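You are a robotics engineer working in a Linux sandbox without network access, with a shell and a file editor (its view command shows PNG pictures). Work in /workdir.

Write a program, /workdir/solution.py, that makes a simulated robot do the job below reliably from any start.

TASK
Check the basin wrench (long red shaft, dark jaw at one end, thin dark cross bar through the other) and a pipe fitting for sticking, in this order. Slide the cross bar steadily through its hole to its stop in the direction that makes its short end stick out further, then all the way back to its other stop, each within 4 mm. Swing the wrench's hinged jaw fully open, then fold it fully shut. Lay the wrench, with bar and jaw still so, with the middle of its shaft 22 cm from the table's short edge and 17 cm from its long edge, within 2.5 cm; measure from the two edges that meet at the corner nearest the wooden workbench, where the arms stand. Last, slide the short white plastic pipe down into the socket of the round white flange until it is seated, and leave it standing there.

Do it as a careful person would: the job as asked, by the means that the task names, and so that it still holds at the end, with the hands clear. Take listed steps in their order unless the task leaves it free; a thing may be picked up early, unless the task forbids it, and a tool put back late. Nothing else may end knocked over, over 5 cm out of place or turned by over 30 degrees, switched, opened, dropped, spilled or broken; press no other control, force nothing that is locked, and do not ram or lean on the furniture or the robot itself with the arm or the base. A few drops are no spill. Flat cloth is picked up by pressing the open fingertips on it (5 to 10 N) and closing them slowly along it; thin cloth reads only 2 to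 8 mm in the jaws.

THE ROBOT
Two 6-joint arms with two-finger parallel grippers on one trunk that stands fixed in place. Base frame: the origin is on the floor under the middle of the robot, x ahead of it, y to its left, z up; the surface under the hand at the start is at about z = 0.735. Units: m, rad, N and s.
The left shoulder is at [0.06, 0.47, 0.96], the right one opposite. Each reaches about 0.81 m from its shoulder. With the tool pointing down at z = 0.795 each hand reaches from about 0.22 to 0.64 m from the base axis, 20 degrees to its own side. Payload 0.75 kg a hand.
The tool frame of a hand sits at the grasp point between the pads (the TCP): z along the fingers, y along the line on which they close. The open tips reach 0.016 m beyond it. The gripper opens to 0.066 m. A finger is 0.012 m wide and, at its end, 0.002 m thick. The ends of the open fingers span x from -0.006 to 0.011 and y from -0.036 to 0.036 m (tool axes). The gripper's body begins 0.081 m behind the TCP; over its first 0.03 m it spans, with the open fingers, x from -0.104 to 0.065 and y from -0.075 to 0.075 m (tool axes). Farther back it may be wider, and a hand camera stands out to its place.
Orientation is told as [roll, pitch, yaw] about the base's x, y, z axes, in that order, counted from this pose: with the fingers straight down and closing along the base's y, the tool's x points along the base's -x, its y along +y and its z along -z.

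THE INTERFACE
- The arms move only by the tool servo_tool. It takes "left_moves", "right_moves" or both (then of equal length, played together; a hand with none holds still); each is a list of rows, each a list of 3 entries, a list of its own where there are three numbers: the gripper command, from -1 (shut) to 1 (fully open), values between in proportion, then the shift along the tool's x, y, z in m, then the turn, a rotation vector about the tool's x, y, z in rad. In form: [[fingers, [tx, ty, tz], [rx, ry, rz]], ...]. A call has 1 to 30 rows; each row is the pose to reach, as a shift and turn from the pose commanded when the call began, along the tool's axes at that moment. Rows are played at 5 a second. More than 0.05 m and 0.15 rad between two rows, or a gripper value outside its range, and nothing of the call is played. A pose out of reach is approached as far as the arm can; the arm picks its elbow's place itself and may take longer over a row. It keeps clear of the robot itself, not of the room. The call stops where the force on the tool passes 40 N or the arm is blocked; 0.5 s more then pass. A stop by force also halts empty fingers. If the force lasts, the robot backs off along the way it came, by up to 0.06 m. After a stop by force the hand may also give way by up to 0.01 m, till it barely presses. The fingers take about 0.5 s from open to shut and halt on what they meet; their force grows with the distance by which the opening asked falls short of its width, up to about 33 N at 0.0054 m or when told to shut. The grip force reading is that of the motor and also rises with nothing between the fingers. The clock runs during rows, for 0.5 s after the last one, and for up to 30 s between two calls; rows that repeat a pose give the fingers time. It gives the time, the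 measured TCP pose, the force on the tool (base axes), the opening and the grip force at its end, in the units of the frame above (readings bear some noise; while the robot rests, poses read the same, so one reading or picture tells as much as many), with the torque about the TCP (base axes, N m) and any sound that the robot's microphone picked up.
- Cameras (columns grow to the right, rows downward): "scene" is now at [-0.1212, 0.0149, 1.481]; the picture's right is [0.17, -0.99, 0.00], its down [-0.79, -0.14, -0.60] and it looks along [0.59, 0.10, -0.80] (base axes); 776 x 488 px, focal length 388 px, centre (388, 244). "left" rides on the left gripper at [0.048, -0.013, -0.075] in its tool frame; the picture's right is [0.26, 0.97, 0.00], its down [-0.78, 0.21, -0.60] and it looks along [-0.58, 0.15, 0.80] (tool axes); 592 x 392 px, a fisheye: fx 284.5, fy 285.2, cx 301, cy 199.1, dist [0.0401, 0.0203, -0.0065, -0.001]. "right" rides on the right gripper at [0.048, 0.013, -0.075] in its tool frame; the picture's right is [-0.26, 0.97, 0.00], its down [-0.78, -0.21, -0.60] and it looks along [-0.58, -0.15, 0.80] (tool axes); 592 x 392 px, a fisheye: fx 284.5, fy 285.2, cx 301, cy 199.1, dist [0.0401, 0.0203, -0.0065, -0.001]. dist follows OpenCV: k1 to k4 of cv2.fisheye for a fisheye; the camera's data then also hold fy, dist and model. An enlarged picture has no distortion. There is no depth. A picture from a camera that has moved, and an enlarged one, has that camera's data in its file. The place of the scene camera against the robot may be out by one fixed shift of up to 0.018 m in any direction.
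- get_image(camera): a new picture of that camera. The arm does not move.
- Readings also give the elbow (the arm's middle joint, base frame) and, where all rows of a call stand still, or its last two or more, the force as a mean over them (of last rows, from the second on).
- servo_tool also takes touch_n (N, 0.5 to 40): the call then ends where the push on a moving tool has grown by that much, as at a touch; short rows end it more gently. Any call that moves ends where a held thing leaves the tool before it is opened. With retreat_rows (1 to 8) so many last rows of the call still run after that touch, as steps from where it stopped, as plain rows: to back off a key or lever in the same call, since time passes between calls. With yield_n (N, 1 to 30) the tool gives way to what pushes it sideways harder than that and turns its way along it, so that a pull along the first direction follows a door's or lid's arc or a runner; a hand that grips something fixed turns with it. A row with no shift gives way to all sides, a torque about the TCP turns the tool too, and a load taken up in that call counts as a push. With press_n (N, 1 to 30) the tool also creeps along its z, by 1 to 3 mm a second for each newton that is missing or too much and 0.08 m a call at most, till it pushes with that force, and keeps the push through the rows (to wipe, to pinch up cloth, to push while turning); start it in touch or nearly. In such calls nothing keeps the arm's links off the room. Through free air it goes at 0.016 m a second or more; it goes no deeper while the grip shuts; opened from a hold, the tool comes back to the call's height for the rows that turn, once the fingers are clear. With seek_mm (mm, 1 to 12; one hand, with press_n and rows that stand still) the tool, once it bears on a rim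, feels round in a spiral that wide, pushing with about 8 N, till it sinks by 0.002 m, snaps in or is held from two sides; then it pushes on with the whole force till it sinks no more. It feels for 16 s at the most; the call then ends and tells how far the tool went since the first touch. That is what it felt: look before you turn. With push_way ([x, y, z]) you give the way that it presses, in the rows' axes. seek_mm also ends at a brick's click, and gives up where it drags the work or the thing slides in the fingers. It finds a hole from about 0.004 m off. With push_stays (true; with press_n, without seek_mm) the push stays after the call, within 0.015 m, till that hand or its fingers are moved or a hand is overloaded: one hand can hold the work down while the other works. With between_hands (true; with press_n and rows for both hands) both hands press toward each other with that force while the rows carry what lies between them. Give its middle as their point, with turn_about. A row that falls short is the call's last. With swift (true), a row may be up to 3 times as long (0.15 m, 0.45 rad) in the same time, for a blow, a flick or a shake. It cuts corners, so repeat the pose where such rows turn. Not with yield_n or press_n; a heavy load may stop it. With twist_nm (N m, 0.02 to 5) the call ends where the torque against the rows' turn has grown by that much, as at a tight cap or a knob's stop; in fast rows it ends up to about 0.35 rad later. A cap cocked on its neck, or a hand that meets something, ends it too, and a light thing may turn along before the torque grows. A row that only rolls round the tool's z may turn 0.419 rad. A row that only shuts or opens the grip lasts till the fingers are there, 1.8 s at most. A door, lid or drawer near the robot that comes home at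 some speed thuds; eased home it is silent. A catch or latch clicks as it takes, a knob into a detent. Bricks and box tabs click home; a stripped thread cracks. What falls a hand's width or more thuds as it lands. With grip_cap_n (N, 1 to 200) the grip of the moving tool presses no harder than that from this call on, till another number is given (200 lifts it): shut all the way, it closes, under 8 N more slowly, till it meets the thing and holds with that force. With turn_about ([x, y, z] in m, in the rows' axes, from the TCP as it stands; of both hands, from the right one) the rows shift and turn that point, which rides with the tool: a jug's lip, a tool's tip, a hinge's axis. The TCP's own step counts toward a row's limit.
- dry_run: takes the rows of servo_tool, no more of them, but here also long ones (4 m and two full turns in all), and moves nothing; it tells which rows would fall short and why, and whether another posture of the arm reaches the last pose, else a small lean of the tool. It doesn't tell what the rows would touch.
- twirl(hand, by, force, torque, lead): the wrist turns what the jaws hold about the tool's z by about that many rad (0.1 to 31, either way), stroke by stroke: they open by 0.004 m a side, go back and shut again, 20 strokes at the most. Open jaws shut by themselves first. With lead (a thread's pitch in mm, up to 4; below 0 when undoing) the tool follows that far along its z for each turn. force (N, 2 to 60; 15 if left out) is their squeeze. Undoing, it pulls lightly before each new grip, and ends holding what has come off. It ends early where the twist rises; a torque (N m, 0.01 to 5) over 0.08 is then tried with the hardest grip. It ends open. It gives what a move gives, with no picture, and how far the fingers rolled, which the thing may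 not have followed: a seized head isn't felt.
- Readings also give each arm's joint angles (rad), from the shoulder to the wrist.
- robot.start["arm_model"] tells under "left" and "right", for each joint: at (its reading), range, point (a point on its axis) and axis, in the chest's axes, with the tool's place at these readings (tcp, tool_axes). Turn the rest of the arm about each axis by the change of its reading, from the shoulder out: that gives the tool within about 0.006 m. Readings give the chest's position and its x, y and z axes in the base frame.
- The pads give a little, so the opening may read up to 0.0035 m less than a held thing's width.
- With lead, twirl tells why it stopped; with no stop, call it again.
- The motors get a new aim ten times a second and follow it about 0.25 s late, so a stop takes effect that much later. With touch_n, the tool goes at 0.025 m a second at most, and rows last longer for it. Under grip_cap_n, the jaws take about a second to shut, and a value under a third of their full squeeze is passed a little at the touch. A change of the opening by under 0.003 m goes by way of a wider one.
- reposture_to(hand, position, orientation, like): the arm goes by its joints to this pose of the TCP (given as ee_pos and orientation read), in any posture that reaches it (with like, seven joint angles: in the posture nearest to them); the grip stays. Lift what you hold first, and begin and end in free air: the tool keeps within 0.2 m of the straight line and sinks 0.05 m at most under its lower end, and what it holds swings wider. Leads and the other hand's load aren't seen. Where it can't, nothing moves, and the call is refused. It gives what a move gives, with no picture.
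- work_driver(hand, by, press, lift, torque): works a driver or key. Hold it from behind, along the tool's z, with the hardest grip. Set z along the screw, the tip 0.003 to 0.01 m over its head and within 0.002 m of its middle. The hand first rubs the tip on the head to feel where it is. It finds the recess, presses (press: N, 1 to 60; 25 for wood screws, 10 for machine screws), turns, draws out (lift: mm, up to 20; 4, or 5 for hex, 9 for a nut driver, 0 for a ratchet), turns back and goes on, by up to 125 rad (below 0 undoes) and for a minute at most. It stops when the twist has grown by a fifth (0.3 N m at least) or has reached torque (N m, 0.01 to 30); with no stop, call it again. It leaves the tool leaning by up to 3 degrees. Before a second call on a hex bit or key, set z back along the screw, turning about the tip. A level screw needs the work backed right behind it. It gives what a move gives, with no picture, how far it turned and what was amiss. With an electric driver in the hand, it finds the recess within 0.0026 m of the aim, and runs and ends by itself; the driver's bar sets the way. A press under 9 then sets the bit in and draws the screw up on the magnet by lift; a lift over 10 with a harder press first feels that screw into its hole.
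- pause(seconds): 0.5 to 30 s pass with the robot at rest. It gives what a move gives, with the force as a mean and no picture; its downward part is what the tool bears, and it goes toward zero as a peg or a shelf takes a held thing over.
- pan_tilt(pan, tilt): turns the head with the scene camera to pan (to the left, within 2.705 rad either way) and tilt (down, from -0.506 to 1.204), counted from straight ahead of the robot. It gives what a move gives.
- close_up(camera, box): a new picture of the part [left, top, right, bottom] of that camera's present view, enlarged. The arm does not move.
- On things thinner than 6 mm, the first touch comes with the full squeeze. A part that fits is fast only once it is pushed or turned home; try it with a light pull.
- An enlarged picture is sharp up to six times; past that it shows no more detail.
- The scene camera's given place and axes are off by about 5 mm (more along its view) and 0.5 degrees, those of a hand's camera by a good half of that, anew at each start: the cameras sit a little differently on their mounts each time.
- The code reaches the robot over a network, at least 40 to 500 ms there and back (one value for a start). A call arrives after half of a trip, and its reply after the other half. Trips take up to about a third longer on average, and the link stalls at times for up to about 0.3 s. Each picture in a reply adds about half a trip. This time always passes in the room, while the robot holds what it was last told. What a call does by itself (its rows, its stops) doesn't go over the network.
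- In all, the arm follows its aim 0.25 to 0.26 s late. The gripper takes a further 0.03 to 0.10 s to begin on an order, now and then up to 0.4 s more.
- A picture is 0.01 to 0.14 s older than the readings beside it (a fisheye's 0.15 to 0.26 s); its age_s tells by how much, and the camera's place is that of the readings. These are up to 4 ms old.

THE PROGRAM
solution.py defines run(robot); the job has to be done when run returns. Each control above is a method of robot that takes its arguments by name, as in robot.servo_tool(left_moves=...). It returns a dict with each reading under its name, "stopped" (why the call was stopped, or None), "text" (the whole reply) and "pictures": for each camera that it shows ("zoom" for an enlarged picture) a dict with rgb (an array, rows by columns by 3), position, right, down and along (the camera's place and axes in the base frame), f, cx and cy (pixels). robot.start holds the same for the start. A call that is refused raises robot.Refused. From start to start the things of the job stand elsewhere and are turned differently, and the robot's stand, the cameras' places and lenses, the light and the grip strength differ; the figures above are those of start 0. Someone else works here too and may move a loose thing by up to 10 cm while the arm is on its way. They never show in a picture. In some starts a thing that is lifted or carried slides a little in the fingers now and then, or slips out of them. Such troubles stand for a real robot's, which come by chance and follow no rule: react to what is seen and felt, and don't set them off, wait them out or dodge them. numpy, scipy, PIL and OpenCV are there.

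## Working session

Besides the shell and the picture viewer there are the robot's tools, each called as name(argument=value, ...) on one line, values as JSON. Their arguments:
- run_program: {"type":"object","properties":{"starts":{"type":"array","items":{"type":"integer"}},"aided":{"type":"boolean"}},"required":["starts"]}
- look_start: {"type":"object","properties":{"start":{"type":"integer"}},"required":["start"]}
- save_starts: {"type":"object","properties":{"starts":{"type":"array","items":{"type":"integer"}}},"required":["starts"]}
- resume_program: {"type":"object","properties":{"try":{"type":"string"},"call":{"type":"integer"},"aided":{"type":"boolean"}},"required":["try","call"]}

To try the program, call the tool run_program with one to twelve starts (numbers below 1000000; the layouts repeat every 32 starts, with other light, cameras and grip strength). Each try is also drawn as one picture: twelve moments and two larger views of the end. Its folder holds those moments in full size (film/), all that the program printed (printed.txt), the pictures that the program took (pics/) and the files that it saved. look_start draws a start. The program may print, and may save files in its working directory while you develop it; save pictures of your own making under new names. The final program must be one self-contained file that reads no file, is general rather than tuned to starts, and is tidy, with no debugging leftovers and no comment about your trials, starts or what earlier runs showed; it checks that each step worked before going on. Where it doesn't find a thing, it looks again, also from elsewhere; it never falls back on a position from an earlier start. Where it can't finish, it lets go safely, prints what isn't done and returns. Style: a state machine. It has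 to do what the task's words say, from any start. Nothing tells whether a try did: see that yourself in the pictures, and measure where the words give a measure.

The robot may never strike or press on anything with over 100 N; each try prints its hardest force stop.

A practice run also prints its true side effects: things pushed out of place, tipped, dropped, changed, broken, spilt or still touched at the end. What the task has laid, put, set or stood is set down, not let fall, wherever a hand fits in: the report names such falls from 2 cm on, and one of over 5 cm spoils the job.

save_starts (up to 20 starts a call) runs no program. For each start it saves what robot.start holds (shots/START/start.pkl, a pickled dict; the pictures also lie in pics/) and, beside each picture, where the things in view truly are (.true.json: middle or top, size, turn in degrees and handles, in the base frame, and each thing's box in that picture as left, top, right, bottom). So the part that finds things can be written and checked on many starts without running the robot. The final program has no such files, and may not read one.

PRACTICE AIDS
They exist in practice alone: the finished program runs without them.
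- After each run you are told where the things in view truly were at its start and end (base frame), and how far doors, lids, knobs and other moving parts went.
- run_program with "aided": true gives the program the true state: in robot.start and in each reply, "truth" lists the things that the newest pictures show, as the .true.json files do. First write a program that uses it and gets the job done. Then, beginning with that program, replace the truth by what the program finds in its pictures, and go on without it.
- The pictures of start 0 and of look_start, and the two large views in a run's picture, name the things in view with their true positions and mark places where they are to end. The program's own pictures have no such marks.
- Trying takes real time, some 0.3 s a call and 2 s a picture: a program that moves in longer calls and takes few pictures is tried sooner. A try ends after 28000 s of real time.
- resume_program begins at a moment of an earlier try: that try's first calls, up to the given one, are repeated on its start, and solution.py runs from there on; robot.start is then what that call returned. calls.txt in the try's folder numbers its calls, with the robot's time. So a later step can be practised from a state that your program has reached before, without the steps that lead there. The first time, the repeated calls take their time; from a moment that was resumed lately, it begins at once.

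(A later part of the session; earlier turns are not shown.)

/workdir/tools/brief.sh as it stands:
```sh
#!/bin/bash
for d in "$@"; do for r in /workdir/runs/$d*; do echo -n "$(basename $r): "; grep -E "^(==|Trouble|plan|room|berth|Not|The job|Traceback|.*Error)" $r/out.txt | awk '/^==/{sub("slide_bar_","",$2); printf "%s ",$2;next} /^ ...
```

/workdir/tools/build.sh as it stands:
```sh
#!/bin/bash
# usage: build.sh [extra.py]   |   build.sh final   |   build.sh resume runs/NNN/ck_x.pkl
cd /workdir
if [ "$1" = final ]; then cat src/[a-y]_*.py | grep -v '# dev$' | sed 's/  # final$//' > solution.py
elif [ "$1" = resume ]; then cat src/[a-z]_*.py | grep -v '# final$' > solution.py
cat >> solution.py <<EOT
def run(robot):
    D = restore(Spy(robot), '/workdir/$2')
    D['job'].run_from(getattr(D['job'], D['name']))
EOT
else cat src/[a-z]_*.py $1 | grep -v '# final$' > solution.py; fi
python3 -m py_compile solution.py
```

run_program(starts=[465,451,357,476,477,478,479,480,481,482,483,484], aided=true)

```text
start 465: the program ran to its end; ended at 487 s after 265 calls; force stops 0; side effects: none; picture: runs/085_start465/film.png
truly, at the start (base frame, m): wrench cross bar middle [0.246, -0.012, 0.744], slid to 0.008 (shut 0.0, open 0.03); wrench jaw middle [0.465, 0.155, 0.746], turned to 0.2 degrees (shut 0.0, open 60.0); basin wrench middle [0.357, 0.06, 0.745], turned 46.0 degrees; white pipe stub middle [0.39, -0.124, 0.746], turned 102.0 degrees; socket flange middle [0.447, 0.02, 0.751], turned 87.0 degrees; bagged supply tube middle [0.379, 0.251, 0.745], turned 43.0 degrees; brad box middle [0.604, 0.317, 0.746], turned 108.0 degrees; rubber eraser block middle [0.552, -0.177, 0.747], turned 35.0 degrees; solder spool middle [0.681,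 0.29, 0.756], turned 5.0 degrees; large roller wheel middle [0.537, 0.104, 0.747], turned to 0.7 degrees (shut 0.0, open 360.0); square key middle [0.58, -0.175, 0.742], turned -56.0 degrees; rubber stopper middle [0.574, -0.202, 0.746], turned 45.0 degrees; dark nut middle [0.588, -0.166, 0.741], turned 45.0 degrees; brass slug middle [0.6, -0.157, 0.741], turned 45.0 degrees; carpenter pencil middle [0.604, -0.139, 0.741], turned 27.0 degrees; torpedo level middle [0.683, 0.198, 0.747], turned 136.0 degrees
truly, at the end (base frame, m): wrench cross bar middle [0.303, -0.037, 0.744], slid to 0.0002 (shut 0.0, open 0.03); wrench jaw middle [0.509, 0.147, 0.746], turned to 0.0 degrees (shut 0.0, open 60.0); basin wrench middle [0.411, 0.041, 0.745], turned 53.0 degrees; folding table top [0.778, -0.141, 0.735], turned -45.0 degrees; white pipe stub middle [0.467, 0.003, 0.796], turned -76.0 degrees; socket flange middle [0.467, 0.003, 0.751], turned 87.0 degrees; bagged supply tube middle [0.379, 0.251, 0.745], turned 43.0 degrees
truly, parts that move: wrench cross bar slides from 0 (shut) to 30 (open) mm: 8 at the start, 0.2 to 30 on the way, 0.2 at the end; wrench jaw turns from 0 (shut) to 60 (open) degrees: 0.2 at the start, 0 to 60 on the way, 0 at the end; large roller wheel turns from 0 (shut) to 360 (open) degrees: 0.7 at the start, 0.7 to 0.7 on the way, 0.7 at the end; small roller wheel turns from 0 (shut) to 360 (open) degrees: 0.4 at the start, 0.4 to 0.4 on the way, 0.4 at the end; left tool box latch turns from 0 (shut) to 100 (open) degrees: 84 at the start, 84 to 84 on the way, 84 at the end
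Trouble: the fingers missed the basin wrench
The job is done.

start 451: the program ran to its end; ended at 468 s after 246 calls; force stops 0; side effects: none; picture: runs/085_start451/film.png
truly, at the start (base frame, m): wrench cross bar middle [0.299, 0.085, 0.745], slid to 0.008 (shut 0.0, open 0.03); wrench jaw middle [0.518, 0.252, 0.746], turned to 0.2 degrees (shut 0.0, open 60.0); basin wrench middle [0.41, 0.157, 0.745], turned 46.0 degrees; white pipe stub middle [0.429, -0.155, 0.746], turned 11.0 degrees; socket flange middle [0.436, 0.045, 0.751], turned 44.0 degrees; bagged supply tube middle [0.379, 0.251, 0.745], turned 43.0 degrees; brad box middle [0.604, 0.318, 0.746], turned 108.0 degrees; rubber stopper middle [0.574, -0.202, 0.746], turned 45.0 degrees; solder spool middle [0.681, 0.29, 0.756], turned 5.0 degrees; steel coupler middle [0.604, -0.176, 0.744], turned 45.0 degrees; midget wrench pouch middle [0.622, 0.021, 0.738], turned 44.0 degrees; rubber washer middle [0.623, -0.155, 0.74], turned 45.0 degrees; large socket middle [0.637, -0.143, 0.748], turned 45.0 degrees; spline roller middle [0.625, 0.099, 0.747], turned -3.0 degrees; torpedo level middle [0.683, 0.199, 0.747], turned 136.0 degrees
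truly, at the end (base frame, m): wrench cross bar middle [0.432, -0.084, 0.744], slid to 0.0001 (shut 0.0, open 0.03); wrench jaw middle [0.35, 0.18, 0.746], turned to 0.7 degrees (shut 0.0, open 60.0); basin wrench middle [0.406, 0.047, 0.745], turned 118.0 degrees; white pipe stub middle [0.469, 0.066, 0.796], turned -56.0 degrees; socket flange middle [0.469, 0.066, 0.751], turned 43.0 degrees; bagged supply tube middle [0.373, 0.257, 0.745], turned 40.0 degrees
truly, parts that move: wrench cross bar slides from 0 (shut) to 30 (open) mm: 8 at the start, 0.1 to 30 on the way, 0.1 at the end; wrench jaw turns from 0 (shut) to 60 (open) degrees: 0.2 at the start, 0 to 60 on the way, 0.7 at the end; large roller wheel turns from 0 (shut) to 360 (open) degrees: 0.8 at the start, 0.8 to 0.8 on the way, 0.8 at the end; small roller wheel turns from 0 (shut) to 360 (open) degrees: 0.1 at the start, 0.1 to 0.1 on the way, 0.1 at the end; left tool box latch turns from 0 (shut) to 100 (open) degrees: 84 at the start, 84 to 84 on the way, 84 at the end
Trouble: the basin wrench is not where it was
The job is done.

start 357: the program ran to its end; ended at 299 s after 167 calls; force stops 0; side effects: none; picture: runs/085_start357/film.png
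truly, at the start (base frame, m): wrench cross bar middle [0.248, -0.08, 0.744], slid to 0.008 (shut 0.0, open 0.03); wrench jaw middle [0.521, -0.117, 0.746], turned to 0.2 degrees (shut 0.0, open 60.0); basin wrench middle [0.376, -0.108, 0.745], turned 1.0 degrees; folding table top [0.45, -0.6, 0.735], turned -90.0 degrees; white pipe stub middle [0.252, -0.333, 0.746], turned -4.0 degrees; socket flange middle [0.38, -0.293, 0.751], turned -90.0 degrees; large roller wheel middle [0.453, -0.256, 0.747], turned to 0.7 degrees (shut 0.0, open 360.0); midget wrench pouch middle [0.455, -0.375, 0.738], turned -1.0 degrees; spline roller middle [0.512, -0.322, 0.747], turned -48.0 degrees; bagged supply tube middle [0.445, -0.041, 0.745], turned -2.0 degrees; amber screwdriver middle [0.399, -0.453, 0.751], turned -179.0 degrees; rubber eraser block middle [0.265, -0.466, 0.747], turned -10.0 degrees; carpenter pencil middle [0.329, -0.475, 0.741], turned -18.0 degrees; brass slug middle [0.314, -0.485, 0.741], turned 0.0 degrees; square key middle [0.286, -0.484, 0.742], turned -101.0 degrees; dark nut middle [0.298, -0.483, 0.741], turned 0.0 degrees
truly, at the end (base frame, m): wrench cross bar middle [0.198, -0.193, 0.744], slid to 0.0002 (shut 0.0, open 0.03); wrench jaw middle [0.475, -0.2, 0.746], turned to -0.0 degrees (shut 0.0, open 60.0); basin wrench middle [0.331, -0.21, 0.745], turned 9.0 degrees; folding table top [0.45, -0.6, 0.735], turned -90.0 degrees; white pipe stub middle [0.378, -0.291, 0.796], turned 37.0 degrees; socket flange middle [0.378, -0.292, 0.751], turned -90.0 degrees; left tool box latch middle [0.207, -0.784, 0.924], turned to 84.0 degrees (shut 0.0, open 100.0); steel coupler middle [0.302, -0.502, 0.744], turned 0.0 degrees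; large socket middle [0.349, -0.501, 0.748], turned 0.0 degrees; rubber stopper middle [0.263, -0.499, 0.746], turned 0.0 degrees; wooden dowel middle [0.292, -0.591, 0.741], turned -2.0 degrees; pocket screwdriver middle [0.333, -0.607, 0.744], turned -4.0 degrees; rubber washer middle [0.33, -0.5, 0.74], turned 0.0 degrees; brass slug middle [0.314, -0.485, 0.741], turned 0.0 degrees; rubber eraser block middle [0.265, -0.466, 0.747], turned -10.0 degrees; dark nut middle [0.298, -0.483, 0.741], turned 0.0 degrees
truly, parts that move: wrench cross bar slides from 0 (shut) to 30 (open) mm: 8 at the start, -0 to 30 on the way, 0.2 at the end; wrench jaw turns from 0 (shut) to 60 (open) degrees: 0.2 at the start, 0 to 60 on the way, -0 at the end; large roller wheel turns from 0 (shut) to 360 (open) degrees: 0.7 at the start, 0.7 to 0.7 on the way, 0.7 at the end; small roller wheel turns from 0 (shut) to 360 (open) degrees: 0.4 at the start, 0.4 to 0.4 on the way, 0.4 at the end; left tool box latch turns from 0 (shut) to 100 (open) degrees: 84 at the start, 84 to 84 on the way, 84 at the end
The job is done.

start 476: the program ran to its end; ended at 384 s after 220 calls; force stops 0; side effects: none; picture: runs/085_start476/film.png
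truly, at the start (base frame, m): wrench cross bar middle [0.298, 0.47, 0.744], slid to 0.008 (shut 0.0, open 0.03); wrench jaw middle [0.571, 0.433, 0.746], turned to 0.2 degrees (shut 0.0, open 60.0); basin wrench middle [0.426, 0.442, 0.745], turned 1.0 degrees; folding table top [0.55, -0.05, 0.735], turned -90.0 degrees; white pipe stub middle [0.297, 0.299, 0.746], turned -49.0 degrees; socket flange middle [0.461, 0.283, 0.751], turned -166.0 degrees; rubber stopper middle [0.363, 0.051, 0.746], turned 0.0 degrees; rubber eraser block middle [0.365, 0.084, 0.747], turned -10.0 degrees; green cap middle [0.374, -0.069, 0.744], turned 0.0 degrees; wooden dowel middle [0.392, -0.041, 0.741], turned -2.0 degrees; steel coupler middle [0.402, 0.048, 0.744], turned 0.0 degrees; square key middle [0.386, 0.066, 0.742], turned -101.0 degrees; dark nut middle [0.398, 0.067, 0.741], turned 0.0 degrees; pocket screwdriver middle [0.433, -0.057, 0.744], turned -4.0 degrees; brass slug middle [0.414, 0.065, 0.741], turned 0.0 degrees; rubber washer middle [0.43, 0.05, 0.74], turned 0.0 degrees
truly, at the end (base frame, m): wrench cross bar middle [0.298, 0.387, 0.744], slid to 0.0002 (shut 0.0, open 0.03); wrench jaw middle [0.571, 0.339, 0.746], turned to -0.0 degrees (shut 0.0, open 60.0); basin wrench middle [0.427, 0.35, 0.745], turned 1.0 degrees; folding table top [0.55, -0.05, 0.735], turned -90.0 degrees; white pipe stub middle [0.461, 0.278, 0.796], turned 87.0 degrees; socket flange middle [0.461, 0.278, 0.751], turned -165.0 degrees; right tool box latch middle [0.307, -0.53, 0.924], turned to 84.0 degrees (shut 0.0, open 100.0); braided connector middle [0.427, -0.444, 0.816], turned -90.0 degrees; copper pipe middle [0.449, -0.469, 0.803], turned 4.0 degrees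; oil tin cap middle [0.442, -0.59, 0.787], turned 100.0 degrees; aerator pack middle [0.436, -0.42, 0.801], turned -105.0 degrees; hand cleaner jar middle [0.486, -0.522, 0.791], turned 119.0 degrees; tool box middle [0.477, -0.382, 0.834], turned -90.0 degrees; cutting oil tin middle [0.477, -0.584, 0.787], turned 100.0 degrees; ferrule pack middle [0.467, -0.424, 0.801], turned -102.0 degrees; primer can cap middle [0.556, -0.495, 0.856], turned 0.0 degrees
truly, parts that move: wrench cross bar slides from 0 (shut) to 30 (open) mm: 8 at the start, -0 to 30 on the way, 0.2 at the end; wrench jaw turns from 0 (shut) to 60 (open) degrees: 0.2 at the start, -0 to 60 on the way, -0 at the end; left tool box latch turns from 0 (shut) to 100 (open) degrees: 84 at the start, 84 to 84 on the way, 84 at the end; right tool box latch turns from 0 (shut) to 100 (open) degrees: 84 at the start, 84 to 84 on the way, 84 at the end; large roller wheel turns from 0 (shut) to 360 (open) degrees: 0.7 at the start, 0.7 to 0.7 on the way, 0.7 at the end; small roller wheel turns from 0 (shut) to 360 (open) degrees: 0.4 at the start, 0.4 to 0.4 on the way, 0.4 at the end
Trouble: the basin wrench is not where it was
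Trouble: the left arm was stopped: stopped in row 10 (left hand): the held thing left the tool; the commanded pose is now the measured one
The job is done.

start 477: the program ran to its end; ended at 413 s after 204 calls; force stops 0; side effects: none; picture: runs/085_start477/film.png
truly, at the start (base frame, m): wrench cross bar middle [0.251, 0.032, 0.744], slid to 0.008 (shut 0.0, open 0.03); wrench jaw middle [0.47, 0.198, 0.746], turned to 0.2 degrees (shut 0.0, open 60.0); basin wrench middle [0.362, 0.103, 0.745], turned 46.0 degrees; white pipe stub middle [0.355, -0.075, 0.746], turned 178.0 degrees; socket flange middle [0.462, 0.016, 0.751], turned 108.0 degrees; bagged supply tube middle [0.379, 0.251, 0.745], turned 43.0 degrees; brad box middle [0.604, 0.318, 0.746], turned 108.0 degrees; large roller wheel middle [0.537, 0.104, 0.747], turned to 0.7 degrees (shut 0.0, open 360.0); solder spool middle [0.681, 0.29, 0.756], turned 5.0 degrees; torpedo level middle [0.683, 0.199, 0.747], turned 136.0 degrees; spline roller middle [0.625, 0.1, 0.747], turned -3.0 degrees; rubber stopper middle [0.574, -0.202, 0.746], turned 45.0 degrees; large screwdriver middle [0.639, 0.158, 0.748], turned 153.0 degrees; midget wrench pouch middle [0.622, 0.021, 0.738], turned 44.0 degrees; steel coupler middle [0.604, -0.176, 0.744], turned 45.0 degrees; bagged drain plug middle [0.765, 0.21, 0.775], turned -45.0 degrees
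truly, at the end (base frame, m): wrench cross bar middle [0.292, -0.019, 0.744], slid to 0.0 (shut 0.0, open 0.03); wrench jaw middle [0.513, 0.147, 0.746], turned to -0.0 degrees (shut 0.0, open 60.0); basin wrench middle [0.406, 0.05, 0.745], turned 48.0 degrees; folding table top [0.778, -0.141, 0.735], turned -45.0 degrees; white pipe stub middle [0.464, 0.016, 0.796], turned 159.0 degrees; socket flange middle [0.464, 0.016, 0.751], turned 107.0 degrees; bagged supply tube middle [0.379, 0.251, 0.745], turned 43.0 degrees
truly, parts that move: wrench cross bar slides from 0 (shut) to 30 (open) mm: 8 at the start, -0 to 30 on the way, 0 at the end; wrench jaw turns from 0 (shut) to 60 (open) degrees: 0.2 at the start, -0 to 60 on the way, -0 at the end; large roller wheel turns from 0 (shut) to 360 (open) degrees: 0.7 at the start, 0.7 to 0.7 on the way, 0.7 at the end; small roller wheel turns from 0 (shut) to 360 (open) degrees: 0.4 at the start, 0.4 to 0.4 on the way, 0.4 at the end
Trouble: something near the basin wrench has been moved
The job is done.

start 478: the program ran to its end; ended at 366 s after 182 calls; force stops 0; side effects: none; picture: runs/085_start478/film.png
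truly, at the start (base frame, m): wrench cross bar middle [0.245, 0.032, 0.744], slid to 0.008 (shut 0.0, open 0.03); wrench jaw middle [0.464, 0.199, 0.746], turned to 0.2 degrees (shut 0.0, open 60.0); basin wrench middle [0.355, 0.104, 0.745], turned 46.0 degrees; white pipe stub middle [0.382, -0.068, 0.746], turned 14.0 degrees; socket flange middle [0.476, 0.062, 0.751], turned -45.0 degrees; bagged supply tube middle [0.344, 0.286, 0.745], turned 43.0 degrees; brad box middle [0.569, 0.353, 0.746], turned 108.0 degrees; large roller wheel middle [0.501, 0.14, 0.747], turned to 0.7 degrees (shut 0.0, open 360.0); solder spool middle [0.645, 0.325, 0.756], turned 5.0 degrees; rubber eraser block middle [0.517, -0.142, 0.747], turned 35.0 degrees; spline roller middle [0.59, 0.135, 0.747], turned -3.0 degrees; torpedo level middle [0.647, 0.234, 0.747], turned 136.0 degrees; square key middle [0.544, -0.14, 0.742], turned -56.0 degrees; rubber stopper middle [0.539, -0.167, 0.746], turned 45.0 degrees; large screwdriver middle [0.604, 0.193, 0.748], turned 153.0 degrees; brass slug middle [0.565, -0.121, 0.741], turned 45.0 degrees
truly, at the end (base frame, m): wrench cross bar middle [0.274, -0.001, 0.744], slid to 0.0003 (shut 0.0, open 0.03); wrench jaw middle [0.477, 0.187, 0.746], turned to -0.0 degrees (shut 0.0, open 60.0); basin wrench middle [0.381, 0.079, 0.745], turned 53.0 degrees; white pipe stub middle [0.475, 0.065, 0.796], turned -55.0 degrees; socket flange middle [0.475, 0.065, 0.751], turned -47.0 degrees; bagged supply tube middle [0.344, 0.286, 0.745], turned 43.0 degrees; left tool box latch middle [0.701, -0.408, 0.924], turned to 84.0 degrees (shut 0.0, open 100.0)
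truly, parts that move: wrench cross bar slides from 0 (shut) to 30 (open) mm: 8 at the start, -0 to 30 on the way, 0.3 at the end; wrench jaw turns from 0 (shut) to 60 (open) degrees: 0.2 at the start, -0 to 60 on the way, -0 at the end; large roller wheel turns from 0 (shut) to 360 (open) degrees: 0.7 at the start, 0.7 to 0.7 on the way, 0.7 at the end; left tool box latch turns from 0 (shut) to 100 (open) degrees: 84 at the start, 84 to 84 on the way, 84 at the end; small roller wheel turns from 0 (shut) to 360 (open) degrees: 0.4 at the start, 0.4 to 0.4 on the way, 0.4 at the end
The job is done.

start 479: the program ran to its end; ended at 422 s after 232 calls; force stops 0; side effects: none; picture: runs/085_start479/film.png
truly, at the start (base frame, m): wrench cross bar middle [0.284, 0.058, 0.744], slid to 0.008 (shut 0.0, open 0.03); wrench jaw middle [0.503, 0.225, 0.746], turned to 0.2 degrees (shut 0.0, open 60.0); basin wrench middle [0.395, 0.129, 0.745], turned 46.0 degrees; white pipe stub middle [0.494, -0.069, 0.746], turned -35.0 degrees; socket flange middle [0.511, 0.027, 0.751], turned -45.0 degrees; bagged supply tube middle [0.379, 0.251, 0.745], turned 43.0 degrees; large roller wheel middle [0.537, 0.104, 0.747], turned to 0.7 degrees (shut 0.0, open 360.0); rubber eraser block middle [0.552, -0.177, 0.747], turned 35.0 degrees; brad box middle [0.604, 0.318, 0.746], turned 108.0 degrees; rubber stopper middle [0.574, -0.202, 0.746], turned 45.0 degrees; midget wrench pouch middle [0.622, 0.021, 0.738], turned 44.0 degrees; steel coupler middle [0.604, -0.176, 0.744], turned 45.0 degrees; spline roller middle [0.625, 0.1, 0.747], turned -3.0 degrees; solder spool middle [0.681, 0.29, 0.756], turned 5.0 degrees; rubber washer middle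 [0.623, -0.155, 0.74], turned 45.0 degrees; large socket middle [0.637, -0.143, 0.748], turned 45.0 degrees
truly, at the end (base frame, m): wrench cross bar middle [0.32, -0.052, 0.744], slid to 0.0003 (shut 0.0, open 0.03); wrench jaw middle [0.495, 0.162, 0.746], turned to -0.0 degrees (shut 0.0, open 60.0); basin wrench middle [0.415, 0.042, 0.745], turned 61.0 degrees; white pipe stub middle [0.515, 0.02, 0.796], turned -151.0 degrees; socket flange middle [0.515, 0.02, 0.751], turned -42.0 degrees; bagged supply tube middle [0.379, 0.251, 0.745], turned 43.0 degrees
truly, parts that move: wrench cross bar slides from 0 (shut) to 30 (open) mm: 8 at the start, -0 to 30 on the way, 0.3 at the end; wrench jaw turns from 0 (shut) to 60 (open) degrees: 0.2 at the start, -0 to 60 on the way, -0 at the end; large roller wheel turns from 0 (shut) to 360 (open) degrees: 0.7 at the start, 0.7 to 0.7 on the way, 0.7 at the end; small roller wheel turns from 0 (shut) to 360 (open) degrees: 0.4 at the start, 0.4 to 0.4 on the way, 0.4 at the end
Trouble: something near the basin wrench has been moved
The job is done.

start 480: the program ran to its end; ended at 467 s after 229 calls; force stops 0; side effects: none; picture: runs/085_start480/film.png
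truly, at the start (base frame, m): wrench cross bar middle [0.262, -0.024, 0.744], slid to 0.008 (shut 0.0, open 0.03); wrench jaw middle [0.481, 0.143, 0.746], turned to 0.2 degrees (shut 0.0, open 60.0); basin wrench middle [0.373, 0.048, 0.745], turned 46.0 degrees; white pipe stub middle [0.425, -0.033, 0.746], turned -32.0 degrees; socket flange middle [0.511, 0.026, 0.751], turned -45.0 degrees; bagged supply tube middle [0.379, 0.251, 0.745], turned 43.0 degrees; brad box middle [0.604, 0.317, 0.746], turned 108.0 degrees; large roller wheel middle [0.537, 0.104, 0.747], turned to 0.7 degrees (shut 0.0, open 360.0); solder spool middle [0.681, 0.29, 0.756], turned 5.0 degrees; torpedo level middle [0.683, 0.198, 0.747], turned 136.0 degrees; rubber eraser block middle [0.552, -0.177, 0.747], turned 35.0 degrees; spline roller middle [0.625, 0.099, 0.747], turned -3.0 degrees; square key middle [0.58, -0.175, 0.742], turned -56.0 degrees; rubber stopper middle [0.574, -0.202, 0.746], turned 45.0 degrees; large screwdriver middle [0.639, 0.158, 0.748], turned 153.0 degrees; carpenter pencil middle [0.604, -0.139, 0.741], turned 27.0 degrees
truly, at the end (base frame, m): wrench cross bar middle [0.447, -0.101, 0.744], slid to 0.0006 (shut 0.0, open 0.03); wrench jaw middle [0.366, 0.164, 0.746], turned to -0.0 degrees (shut 0.0, open 60.0); basin wrench middle [0.421, 0.031, 0.745], turned 118.0 degrees; white pipe stub middle [0.513, 0.024, 0.796], turned -104.0 degrees; socket flange middle [0.513, 0.024, 0.751], turned -44.0 degrees; bagged supply tube middle [0.379, 0.251, 0.745], turned 43.0 degrees
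truly, parts that move: wrench cross bar slides from 0 (shut) to 30 (open) mm: 8 at the start, -0 to 30 on the way, 0.6 at the end; wrench jaw turns from 0 (shut) to 60 (open) degrees: 0.2 at the start, -0 to 60 on the way, -0 at the end; large roller wheel turns from 0 (shut) to 360 (open) degrees: 0.7 at the start, 0.7 to 0.7 on the way, 0.7 at the end; small roller wheel turns from 0 (shut) to 360 (open) degrees: 0.4 at the start, 0.4 to 0.4 on the way, 0.4 at the end
The job is done.

start 481: the program ran to its end; ended at 383 s after 229 calls; force stops 0; side effects: none; picture: runs/085_start481/film.png
truly, at the start (base frame, m): wrench cross bar middle [0.243, 0.091, 0.744], slid to 0.008 (shut 0.0, open 0.03); wrench jaw middle [0.462, 0.258, 0.746], turned to 0.2 degrees (shut 0.0, open 60.0); basin wrench middle [0.353, 0.162, 0.745], turned 46.0 degrees; white pipe stub middle [0.358, -0.076, 0.746], turned 89.0 degrees; socket flange middle [0.419, 0.059, 0.751], turned 163.0 degrees; bagged supply tube middle [0.344, 0.286, 0.745], turned 43.0 degrees; brad box middle [0.569, 0.353, 0.746], turned 108.0 degrees; large roller wheel middle [0.501, 0.14, 0.747], turned to 0.7 degrees (shut 0.0, open 360.0); rubber eraser block middle [0.517, -0.142, 0.747], turned 35.0 degrees; solder spool middle [0.645, 0.325, 0.756], turned 5.0 degrees; rubber stopper middle [0.539, -0.167, 0.746], turned 45.0 degrees; carpenter pencil middle [0.569, -0.104, 0.741], turned 27.0 degrees; midget wrench pouch middle [0.587, 0.056, 0.738], turned 44.0 degrees; steel coupler middle [0.569, -0.141, 0.744], turned 45.0 degrees; torpedo level middle [0.647, 0.234, 0.747], turned 136.0 degrees; rubber washer middle [0.587, -0.12, 0.74], turned 45.0 degrees
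truly, at the end (base frame, m): wrench cross bar middle [0.272, -0.013, 0.744], slid to 0.0006 (shut 0.0, open 0.03); wrench jaw middle [0.463, 0.187, 0.746], turned to 0.0 degrees (shut 0.0, open 60.0); basin wrench middle [0.374, 0.074, 0.745], turned 57.0 degrees; white pipe stub middle [0.439, 0.042, 0.796], turned 3.0 degrees; socket flange middle [0.439, 0.042, 0.751], turned 163.0 degrees; bagged supply tube middle [0.344, 0.286, 0.745], turned 43.0 degrees
truly, parts that move: wrench cross bar slides from 0 (shut) to 30 (open) mm: 8 at the start, -0 to 30 on the way, 0.6 at the end; wrench jaw turns from 0 (shut) to 60 (open) degrees: 0.2 at the start, 0 to 60 on the way, 0 at the end; large roller wheel turns from 0 (shut) to 360 (open) degrees: 0.7 at the start, 0.7 to 0.7 on the way, 0.7 at the end; left tool box latch turns from 0 (shut) to 100 (open) degrees: 84 at the start, 84 to 84 on the way, 84 at the end; small roller wheel turns from 0 (shut) to 360 (open) degrees: 0.4 at the start, 0.4 to 0.4 on the way, 0.4 at the end
The job is done.

start 482: the program ran to its end; ended at 440 s after 252 calls; force stops 0; side effects: none; picture: runs/085_start482/film.png
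truly, at the start (base frame, m): wrench cross bar middle [0.25, 0.102, 0.744], slid to 0.008 (shut 0.0, open 0.03); wrench jaw middle [0.469, 0.269, 0.746], turned to 0.2 degrees (shut 0.0, open 60.0); basin wrench middle [0.36, 0.174, 0.745], turned 46.0 degrees; white pipe stub middle [0.423, -0.058, 0.746], turned -161.0 degrees; socket flange middle [0.419, 0.078, 0.751], turned -48.0 degrees; bagged supply tube middle [0.344, 0.286, 0.745], turned 43.0 degrees; brad box middle [0.569, 0.353, 0.746], turned 108.0 degrees; large roller wheel middle [0.501, 0.14, 0.747], turned to 0.7 degrees (shut 0.0, open 360.0); rubber eraser block middle [0.517, -0.142, 0.747], turned 35.0 degrees; rubber stopper middle [0.539, -0.167, 0.746], turned 45.0 degrees; midget wrench pouch middle [0.587, 0.056, 0.738], turned 44.0 degrees; solder spool middle [0.645, 0.325, 0.756], turned 5.0 degrees; steel coupler middle [0.569, -0.141, 0.744], turned 45.0 degrees; rubber washer middle [0.587, -0.12, 0.74], turned 45.0 degrees; spline roller middle [0.59, 0.135, 0.747], turned -3.0 degrees; large socket middle [0.601, -0.108, 0.748], turned 45.0 degrees
truly, at the end (base frame, m): wrench cross bar middle [0.28, -0.015, 0.744], slid to 0.0003 (shut 0.0, open 0.03); wrench jaw middle [0.455, 0.2, 0.746], turned to 0.2 degrees (shut 0.0, open 60.0); basin wrench middle [0.375, 0.079, 0.745], turned 62.0 degrees; white pipe stub middle [0.442, 0.068, 0.796], turned 112.0 degrees; socket flange middle [0.442, 0.068, 0.751], turned -48.0 degrees; bagged supply tube middle [0.344, 0.286, 0.745], turned 43.0 degrees
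truly, parts that move: wrench cross bar slides from 0 (shut) to 30 (open) mm: 8 at the start, -0 to 30 on the way, 0.3 at the end; wrench jaw turns from 0 (shut) to 60 (open) degrees: 0.2 at the start, -0 to 60 on the way, 0.2 at the end; large roller wheel turns from 0 (shut) to 360 (open) degrees: 0.7 at the start, 0.7 to 0.7 on the way, 0.7 at the end; left tool box latch turns from 0 (shut) to 100 (open) degrees: 84 at the start, 84 to 84 on the way, 84 at the end; small roller wheel turns from 0 (shut) to 360 (open) degrees: 0.4 at the start, 0.4 to 0.4 on the way, 0.4 at the end
The job is done.

start 483: the program ran to its end; ended at 446 s after 235 calls; force stops 0; side effects: none; picture: runs/085_start483/film.png
truly, at the start (base frame, m): wrench cross bar middle [0.299, 0.085, 0.745], slid to 0.008 (shut 0.0, open 0.03); wrench jaw middle [0.518, 0.252, 0.746], turned to 0.2 degrees (shut 0.0, open 60.0); basin wrench middle [0.41, 0.156, 0.745], turned 46.0 degrees; white pipe stub middle [0.429, -0.156, 0.746], turned 11.0 degrees; socket flange middle [0.436, 0.045, 0.751], turned 44.0 degrees; bagged supply tube middle [0.379, 0.251, 0.745], turned 43.0 degrees; large roller wheel middle [0.536, 0.103, 0.747], turned to 0.8 degrees (shut 0.0, open 360.0); rubber eraser block middle [0.552, -0.177, 0.747], turned 35.0 degrees; midget wrench pouch middle [0.622, 0.021, 0.738], turned 44.0 degrees; square key middle [0.58, -0.175, 0.742], turned -56.0 degrees; carpenter pencil middle [0.604, -0.139, 0.741], turned 27.0 degrees; brad box middle [0.604, 0.317, 0.746], turned 108.0 degrees; rubber stopper middle [0.574, -0.202, 0.746], turned 45.0 degrees; spline roller middle [0.625, 0.099, 0.747], turned -3.0 degrees; steel coupler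 middle [0.604, -0.177, 0.744], turned 45.0 degrees; rubber washer middle [0.623, -0.156, 0.74], turned 45.0 degrees
truly, at the end (base frame, m): wrench cross bar middle [0.405, -0.098, 0.744], slid to 0.0006 (shut 0.0, open 0.03); wrench jaw middle [0.377, 0.177, 0.746], turned to -0.0 degrees (shut 0.0, open 60.0); basin wrench middle [0.405, 0.036, 0.745], turned 107.0 degrees; folding table top [0.778, -0.141, 0.735], turned -45.0 degrees; white pipe stub middle [0.47, 0.06, 0.796], turned -57.0 degrees; socket flange middle [0.47, 0.06, 0.751], turned 42.0 degrees; bagged supply tube middle [0.379, 0.251, 0.745], turned 43.0 degrees
truly, parts that move: wrench cross bar slides from 0 (shut) to 30 (open) mm: 8 at the start, -0 to 30 on the way, 0.6 at the end; wrench jaw turns from 0 (shut) to 60 (open) degrees: 0.2 at the start, 0 to 60 on the way, -0 at the end; large roller wheel turns from 0 (shut) to 360 (open) degrees: 0.8 at the start, 0.8 to 0.8 on the way, 0.8 at the end; small roller wheel turns from 0 (shut) to 360 (open) degrees: 0.1 at the start, 0.1 to 0.1 on the way, 0.1 at the end; left tool box latch turns from 0 (shut) to 100 (open) degrees: 84 at the start, 84 to 84 on the way, 84 at the end
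The job is done.

start 484: the program ran to its end; ended at 453 s after 228 calls; force stops 0; side effects: none; picture: runs/085_start484/film.png
truly, at the start (base frame, m): wrench cross bar middle [0.232, 0.001, 0.744], slid to 0.008 (shut 0.0, open 0.03); wrench jaw middle [0.451, 0.168, 0.746], turned to 0.2 degrees (shut 0.0, open 60.0); basin wrench middle [0.343, 0.072, 0.745], turned 46.0 degrees; white pipe stub middle [0.368, -0.037, 0.746], turned 60.0 degrees; socket flange middle [0.447, 0.071, 0.751], turned 38.0 degrees; bagged supply tube middle [0.344, 0.286, 0.745], turned 43.0 degrees; brad box middle [0.569, 0.353, 0.746], turned 108.0 degrees; large roller wheel middle [0.501, 0.14, 0.747], turned to 0.7 degrees (shut 0.0, open 360.0); solder spool middle [0.645, 0.325, 0.756], turned 5.0 degrees; torpedo level middle [0.647, 0.234, 0.747], turned 136.0 degrees; spline roller middle [0.59, 0.135, 0.747], turned -3.0 degrees; rubber eraser block middle [0.517, -0.142, 0.747], turned 35.0 degrees; large screwdriver middle [0.604, 0.193, 0.748], turned 153.0 degrees; square key middle [0.544, -0.14, 0.742], turned -56.0 degrees; rubber stopper middle [0.539, -0.167, 0.746], turned 45.0 degrees; bagged drain plug middle [0.73, 0.245, 0.775], turned -45.0 degrees
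truly, at the end (base frame, m): wrench cross bar middle [0.423, -0.053, 0.744], slid to 0.0 (shut 0.0, open 0.03); wrench jaw middle [0.316, 0.202, 0.746], turned to 1.5 degrees (shut 0.0, open 60.0); basin wrench middle [0.385, 0.075, 0.745], turned 124.0 degrees; folding table top [0.742, -0.106, 0.735], turned -45.0 degrees; white pipe stub middle [0.448, 0.101, 0.796], turned 5.0 degrees; socket flange middle [0.448, 0.102, 0.751], turned 38.0 degrees; bagged supply tube middle [0.343, 0.287, 0.745], turned 42.0 degrees
truly, parts that move: wrench cross bar slides from 0 (shut) to 30 (open) mm: 8 at the start, -0 to 30 on the way, 0 at the end; wrench jaw turns from 0 (shut) to 60 (open) degrees: 0.2 at the start, -0 to 60 on the way, 1.5 at the end; large roller wheel turns from 0 (shut) to 360 (open) degrees: 0.7 at the start, 0.7 to 0.7 on the way, 0.7 at the end; left tool box latch turns from 0 (shut) to 100 (open) degrees: 84 at the start, 84 to 84 on the way, 84 at the end; small roller wheel turns from 0 (shut) to 360 (open) degrees: 0.4 at the start, 0.4 to 0.4 on the way, 0.4 at the end
Trouble: something near the basin wrench has been moved
The job is done.
```

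```bash
cd /workdir && tools/brief.sh 085_ | cut -c1-700; grep -c "find white pipe" runs/085_*/out.txt; tools/build.sh final && python3 tools/unused.py; cp solution.py scratch/final_v15.py; rm -rf scratch/src_v15; cp -r src scratch/src_v15; wc -l solution.py
```

```text
085_start357:  out (b 0.4r) back (b 0.45r) swing_jaw (b 1.3r) survey lay_wrench [berth 0.91] (b 0.0r) survey check_wrench seat_pipe (w 1.56r) find_socket enter_socket push_home check_all <The job is done.> 
085_start451:  out [room 4.09] (b 0.0l) (b 0.2l) back (b 0.23l) swing_jaw (b 0.14l) survey lay_wrench [berth 3.27] (f 0.23l) (b 0.22l) <Trouble: the basin wrench is not where it was> recover survey lay_wrench [berth 0.65] (b 1.75l) survey check_wrench seat_pipe (w 1.12r) find_socket enter_socket push_home check_all <The job is done.> 
085_start465:  out (b 0.0r) <Trouble: the fingers missed the basin wrench> recover survey out (b 0.47r) back (b 0.57l) swing_jaw [room 2.83] (b 0.0l) (b 0.0l) survey lay_wrench [berth 2.1] (f 0.46l) (b 0.49l) survey check_wrench seat_pipe (w 0.85r) find_socket enter_socket push_home check_all <The job is done.> 
085_start476:  out (b 0.15l) <Trouble: the basin wrench is not where it was> recover survey out [room 12.65] (b 0.0l) <Trouble: the left arm was stopped: stopped in row 10 (left hand): the held thing left the tool; the commanded > recover survey out [room 11.46] (b 0.0l) (b 0.1l) back (b 0.06l) swing_jaw (b 0.29l) survey lay_wrench [berth 1.22] (b 0.0l) survey check_wrench seat_pipe (w 1.59l) find_socket enter_socket push_home check_all <The job is done.> 
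085_start477:  out (b 0.06r) back (b 0.12r) swing_jaw (b 0.0l) <Trouble: something near the basin wrench has been moved> recover survey swing_jaw (b 0.0l) survey lay_wrench [berth 1.87] (b 0.78l) survey check_wrench seat_pipe (w 0.46r) find_socket enter_socket push_home check_all <The job is done.> 
085_start478:  out (b 0.15r) back (b 0.14r) swing_jaw (b 0.32l) survey lay_wrench [berth 0.3] (b 0.0l) survey check_wrench seat_pipe (w 0.88r) find_socket enter_socket push_home check_all <The job is done.> 
085_start479:  out (b 0.75l) back (b 0.33l) <Trouble: something near the basin wrench has been moved> recover survey back (b 0.91l) swing_jaw [room 2.16] (b 0.0l) (b 0.0l) survey lay_wrench [berth 0.66] (b 0.3l) survey check_wrench seat_pipe (w 1.76l) find_socket enter_socket push_home check_all <The job is done.> 
085_start480:  out (b 1.45r) back (b 1.03r) swing_jaw (b 1.09l) survey lay_wrench [room 2.53] (b 1.03l) [berth 2.16] (w 0.38l) (b 0.15l) survey check_wrench seat_pipe (w 0.45l) find_socket enter_socket push_home check_all <The job is done.> 
085_start481:  out (b 0.71l) back (b 0.41l) swing_jaw [room 2.06] (b 0.0l) (b 0.57l) survey lay_wrench [berth 1.76] (f 0.23l) (b 0.11l) survey check_wrench seat_pipe (w 0.52l) find_socket enter_socket push_home check_all <The job is done.> 
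085_start482:  out [room 2.8] (b 0.0l) (b 0.05l) out (b 0.07l) back (b 0.1l) swing_jaw (b 0.0l) survey lay_wrench [berth 1.93] (f 0.19l) (b 0.03l) survey check_wrench seat_pipe (w 0.78r) find_socket enter_socket push_home check_all <The job is done.> 
085_start483:  out [room 5.11] (b 0.0l) (b 0.23l) back (b 0.23l) swing_jaw (b 0.0l) survey lay_wrench [berth 3.24] (f 0.23l) (b 0.19l) survey check_wrench seat_pipe (w 1.0r) find_socket enter_socket push_home check_all <The job is done.> 
085_start484:  out [room 1.81] (b 0.0l) (b 0.04l) back (b 0.05l) swing_jaw (b 0.01l) <Trouble: something near the basin wrench has been moved> recover survey swing_jaw (b 0.0l) survey lay_wrench [berth 1.11] (b 0.17l) survey check_wrench seat_pipe (w 0.71l) find_socket enter_socket push_home check_all <The job is done.> 
runs/085_start357/out.txt:1
runs/085_start451/out.txt:1
runs/085_start465/out.txt:13
runs/085_start476/out.txt:1
runs/085_start477/out.txt:5
runs/085_start478/out.txt:3
runs/085_start479/out.txt:1
runs/085_start480/out.txt:3
runs/085_start481/out.txt:2
runs/085_start482/out.txt:1
runs/085_start483/out.txt:1
runs/085_start484/out.txt:2
unused {}
undefined ['trouble']
local unused merit {'view'}
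local unused adopt {'views'}
local unused merit {'view'}
local unused on_table {'yaws'}
191     L = np.log(cv2.GaussianBlur(rgb.astype(np.float32), (0, 0), 1.0) + 6)
476         """How far the hand keeps from the robot's stand and the arm's own foot."""
611             pixels = np.sign(pixels) * softness * np.sqrt(np.log1p((pixels / softness) ** 2))
655     keep = np.flatnonzero(ok)[::max(1, int(ok.sum()) // 80)]
656     return a[keep], b[keep]
723         L = np.log(rgb + 6.0) - np.log(white + 6.0)
898         L = np.log(rgb + 6.0) - np.log(white + 6.0)
963         dimness = np.log(view.white + 6).mean() / BRIGHT_SLOPE - np.median(light.max(1))
1019         L = np.log(rgb + 6.0) - np.log(white + 6.0)
1159             L = (np.log(rgb + 6.0) - np.log(view.white + 6.0)).astype(np.float32)
1192         """How far discs (x, y, the height of their bottom, radius) keep from the clutter."""
1204         """How far points must keep over the table to pass the tall things; it falls off steeply beside them."""
1569             marks = [(thing, thing.x) for thing in (self.wrench, self.flange) if bench.confirm(thing)]
1576             self.line_up(arm, views, [thing for thing, x in marks if bench.confirm(thing) and norm((thing.x - x)[:2]) < 0.003])
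1796         """Tells, and keeps in mind, whether the scene camera shows the pipe seated."""
longest line 144
2022 solution.py
```

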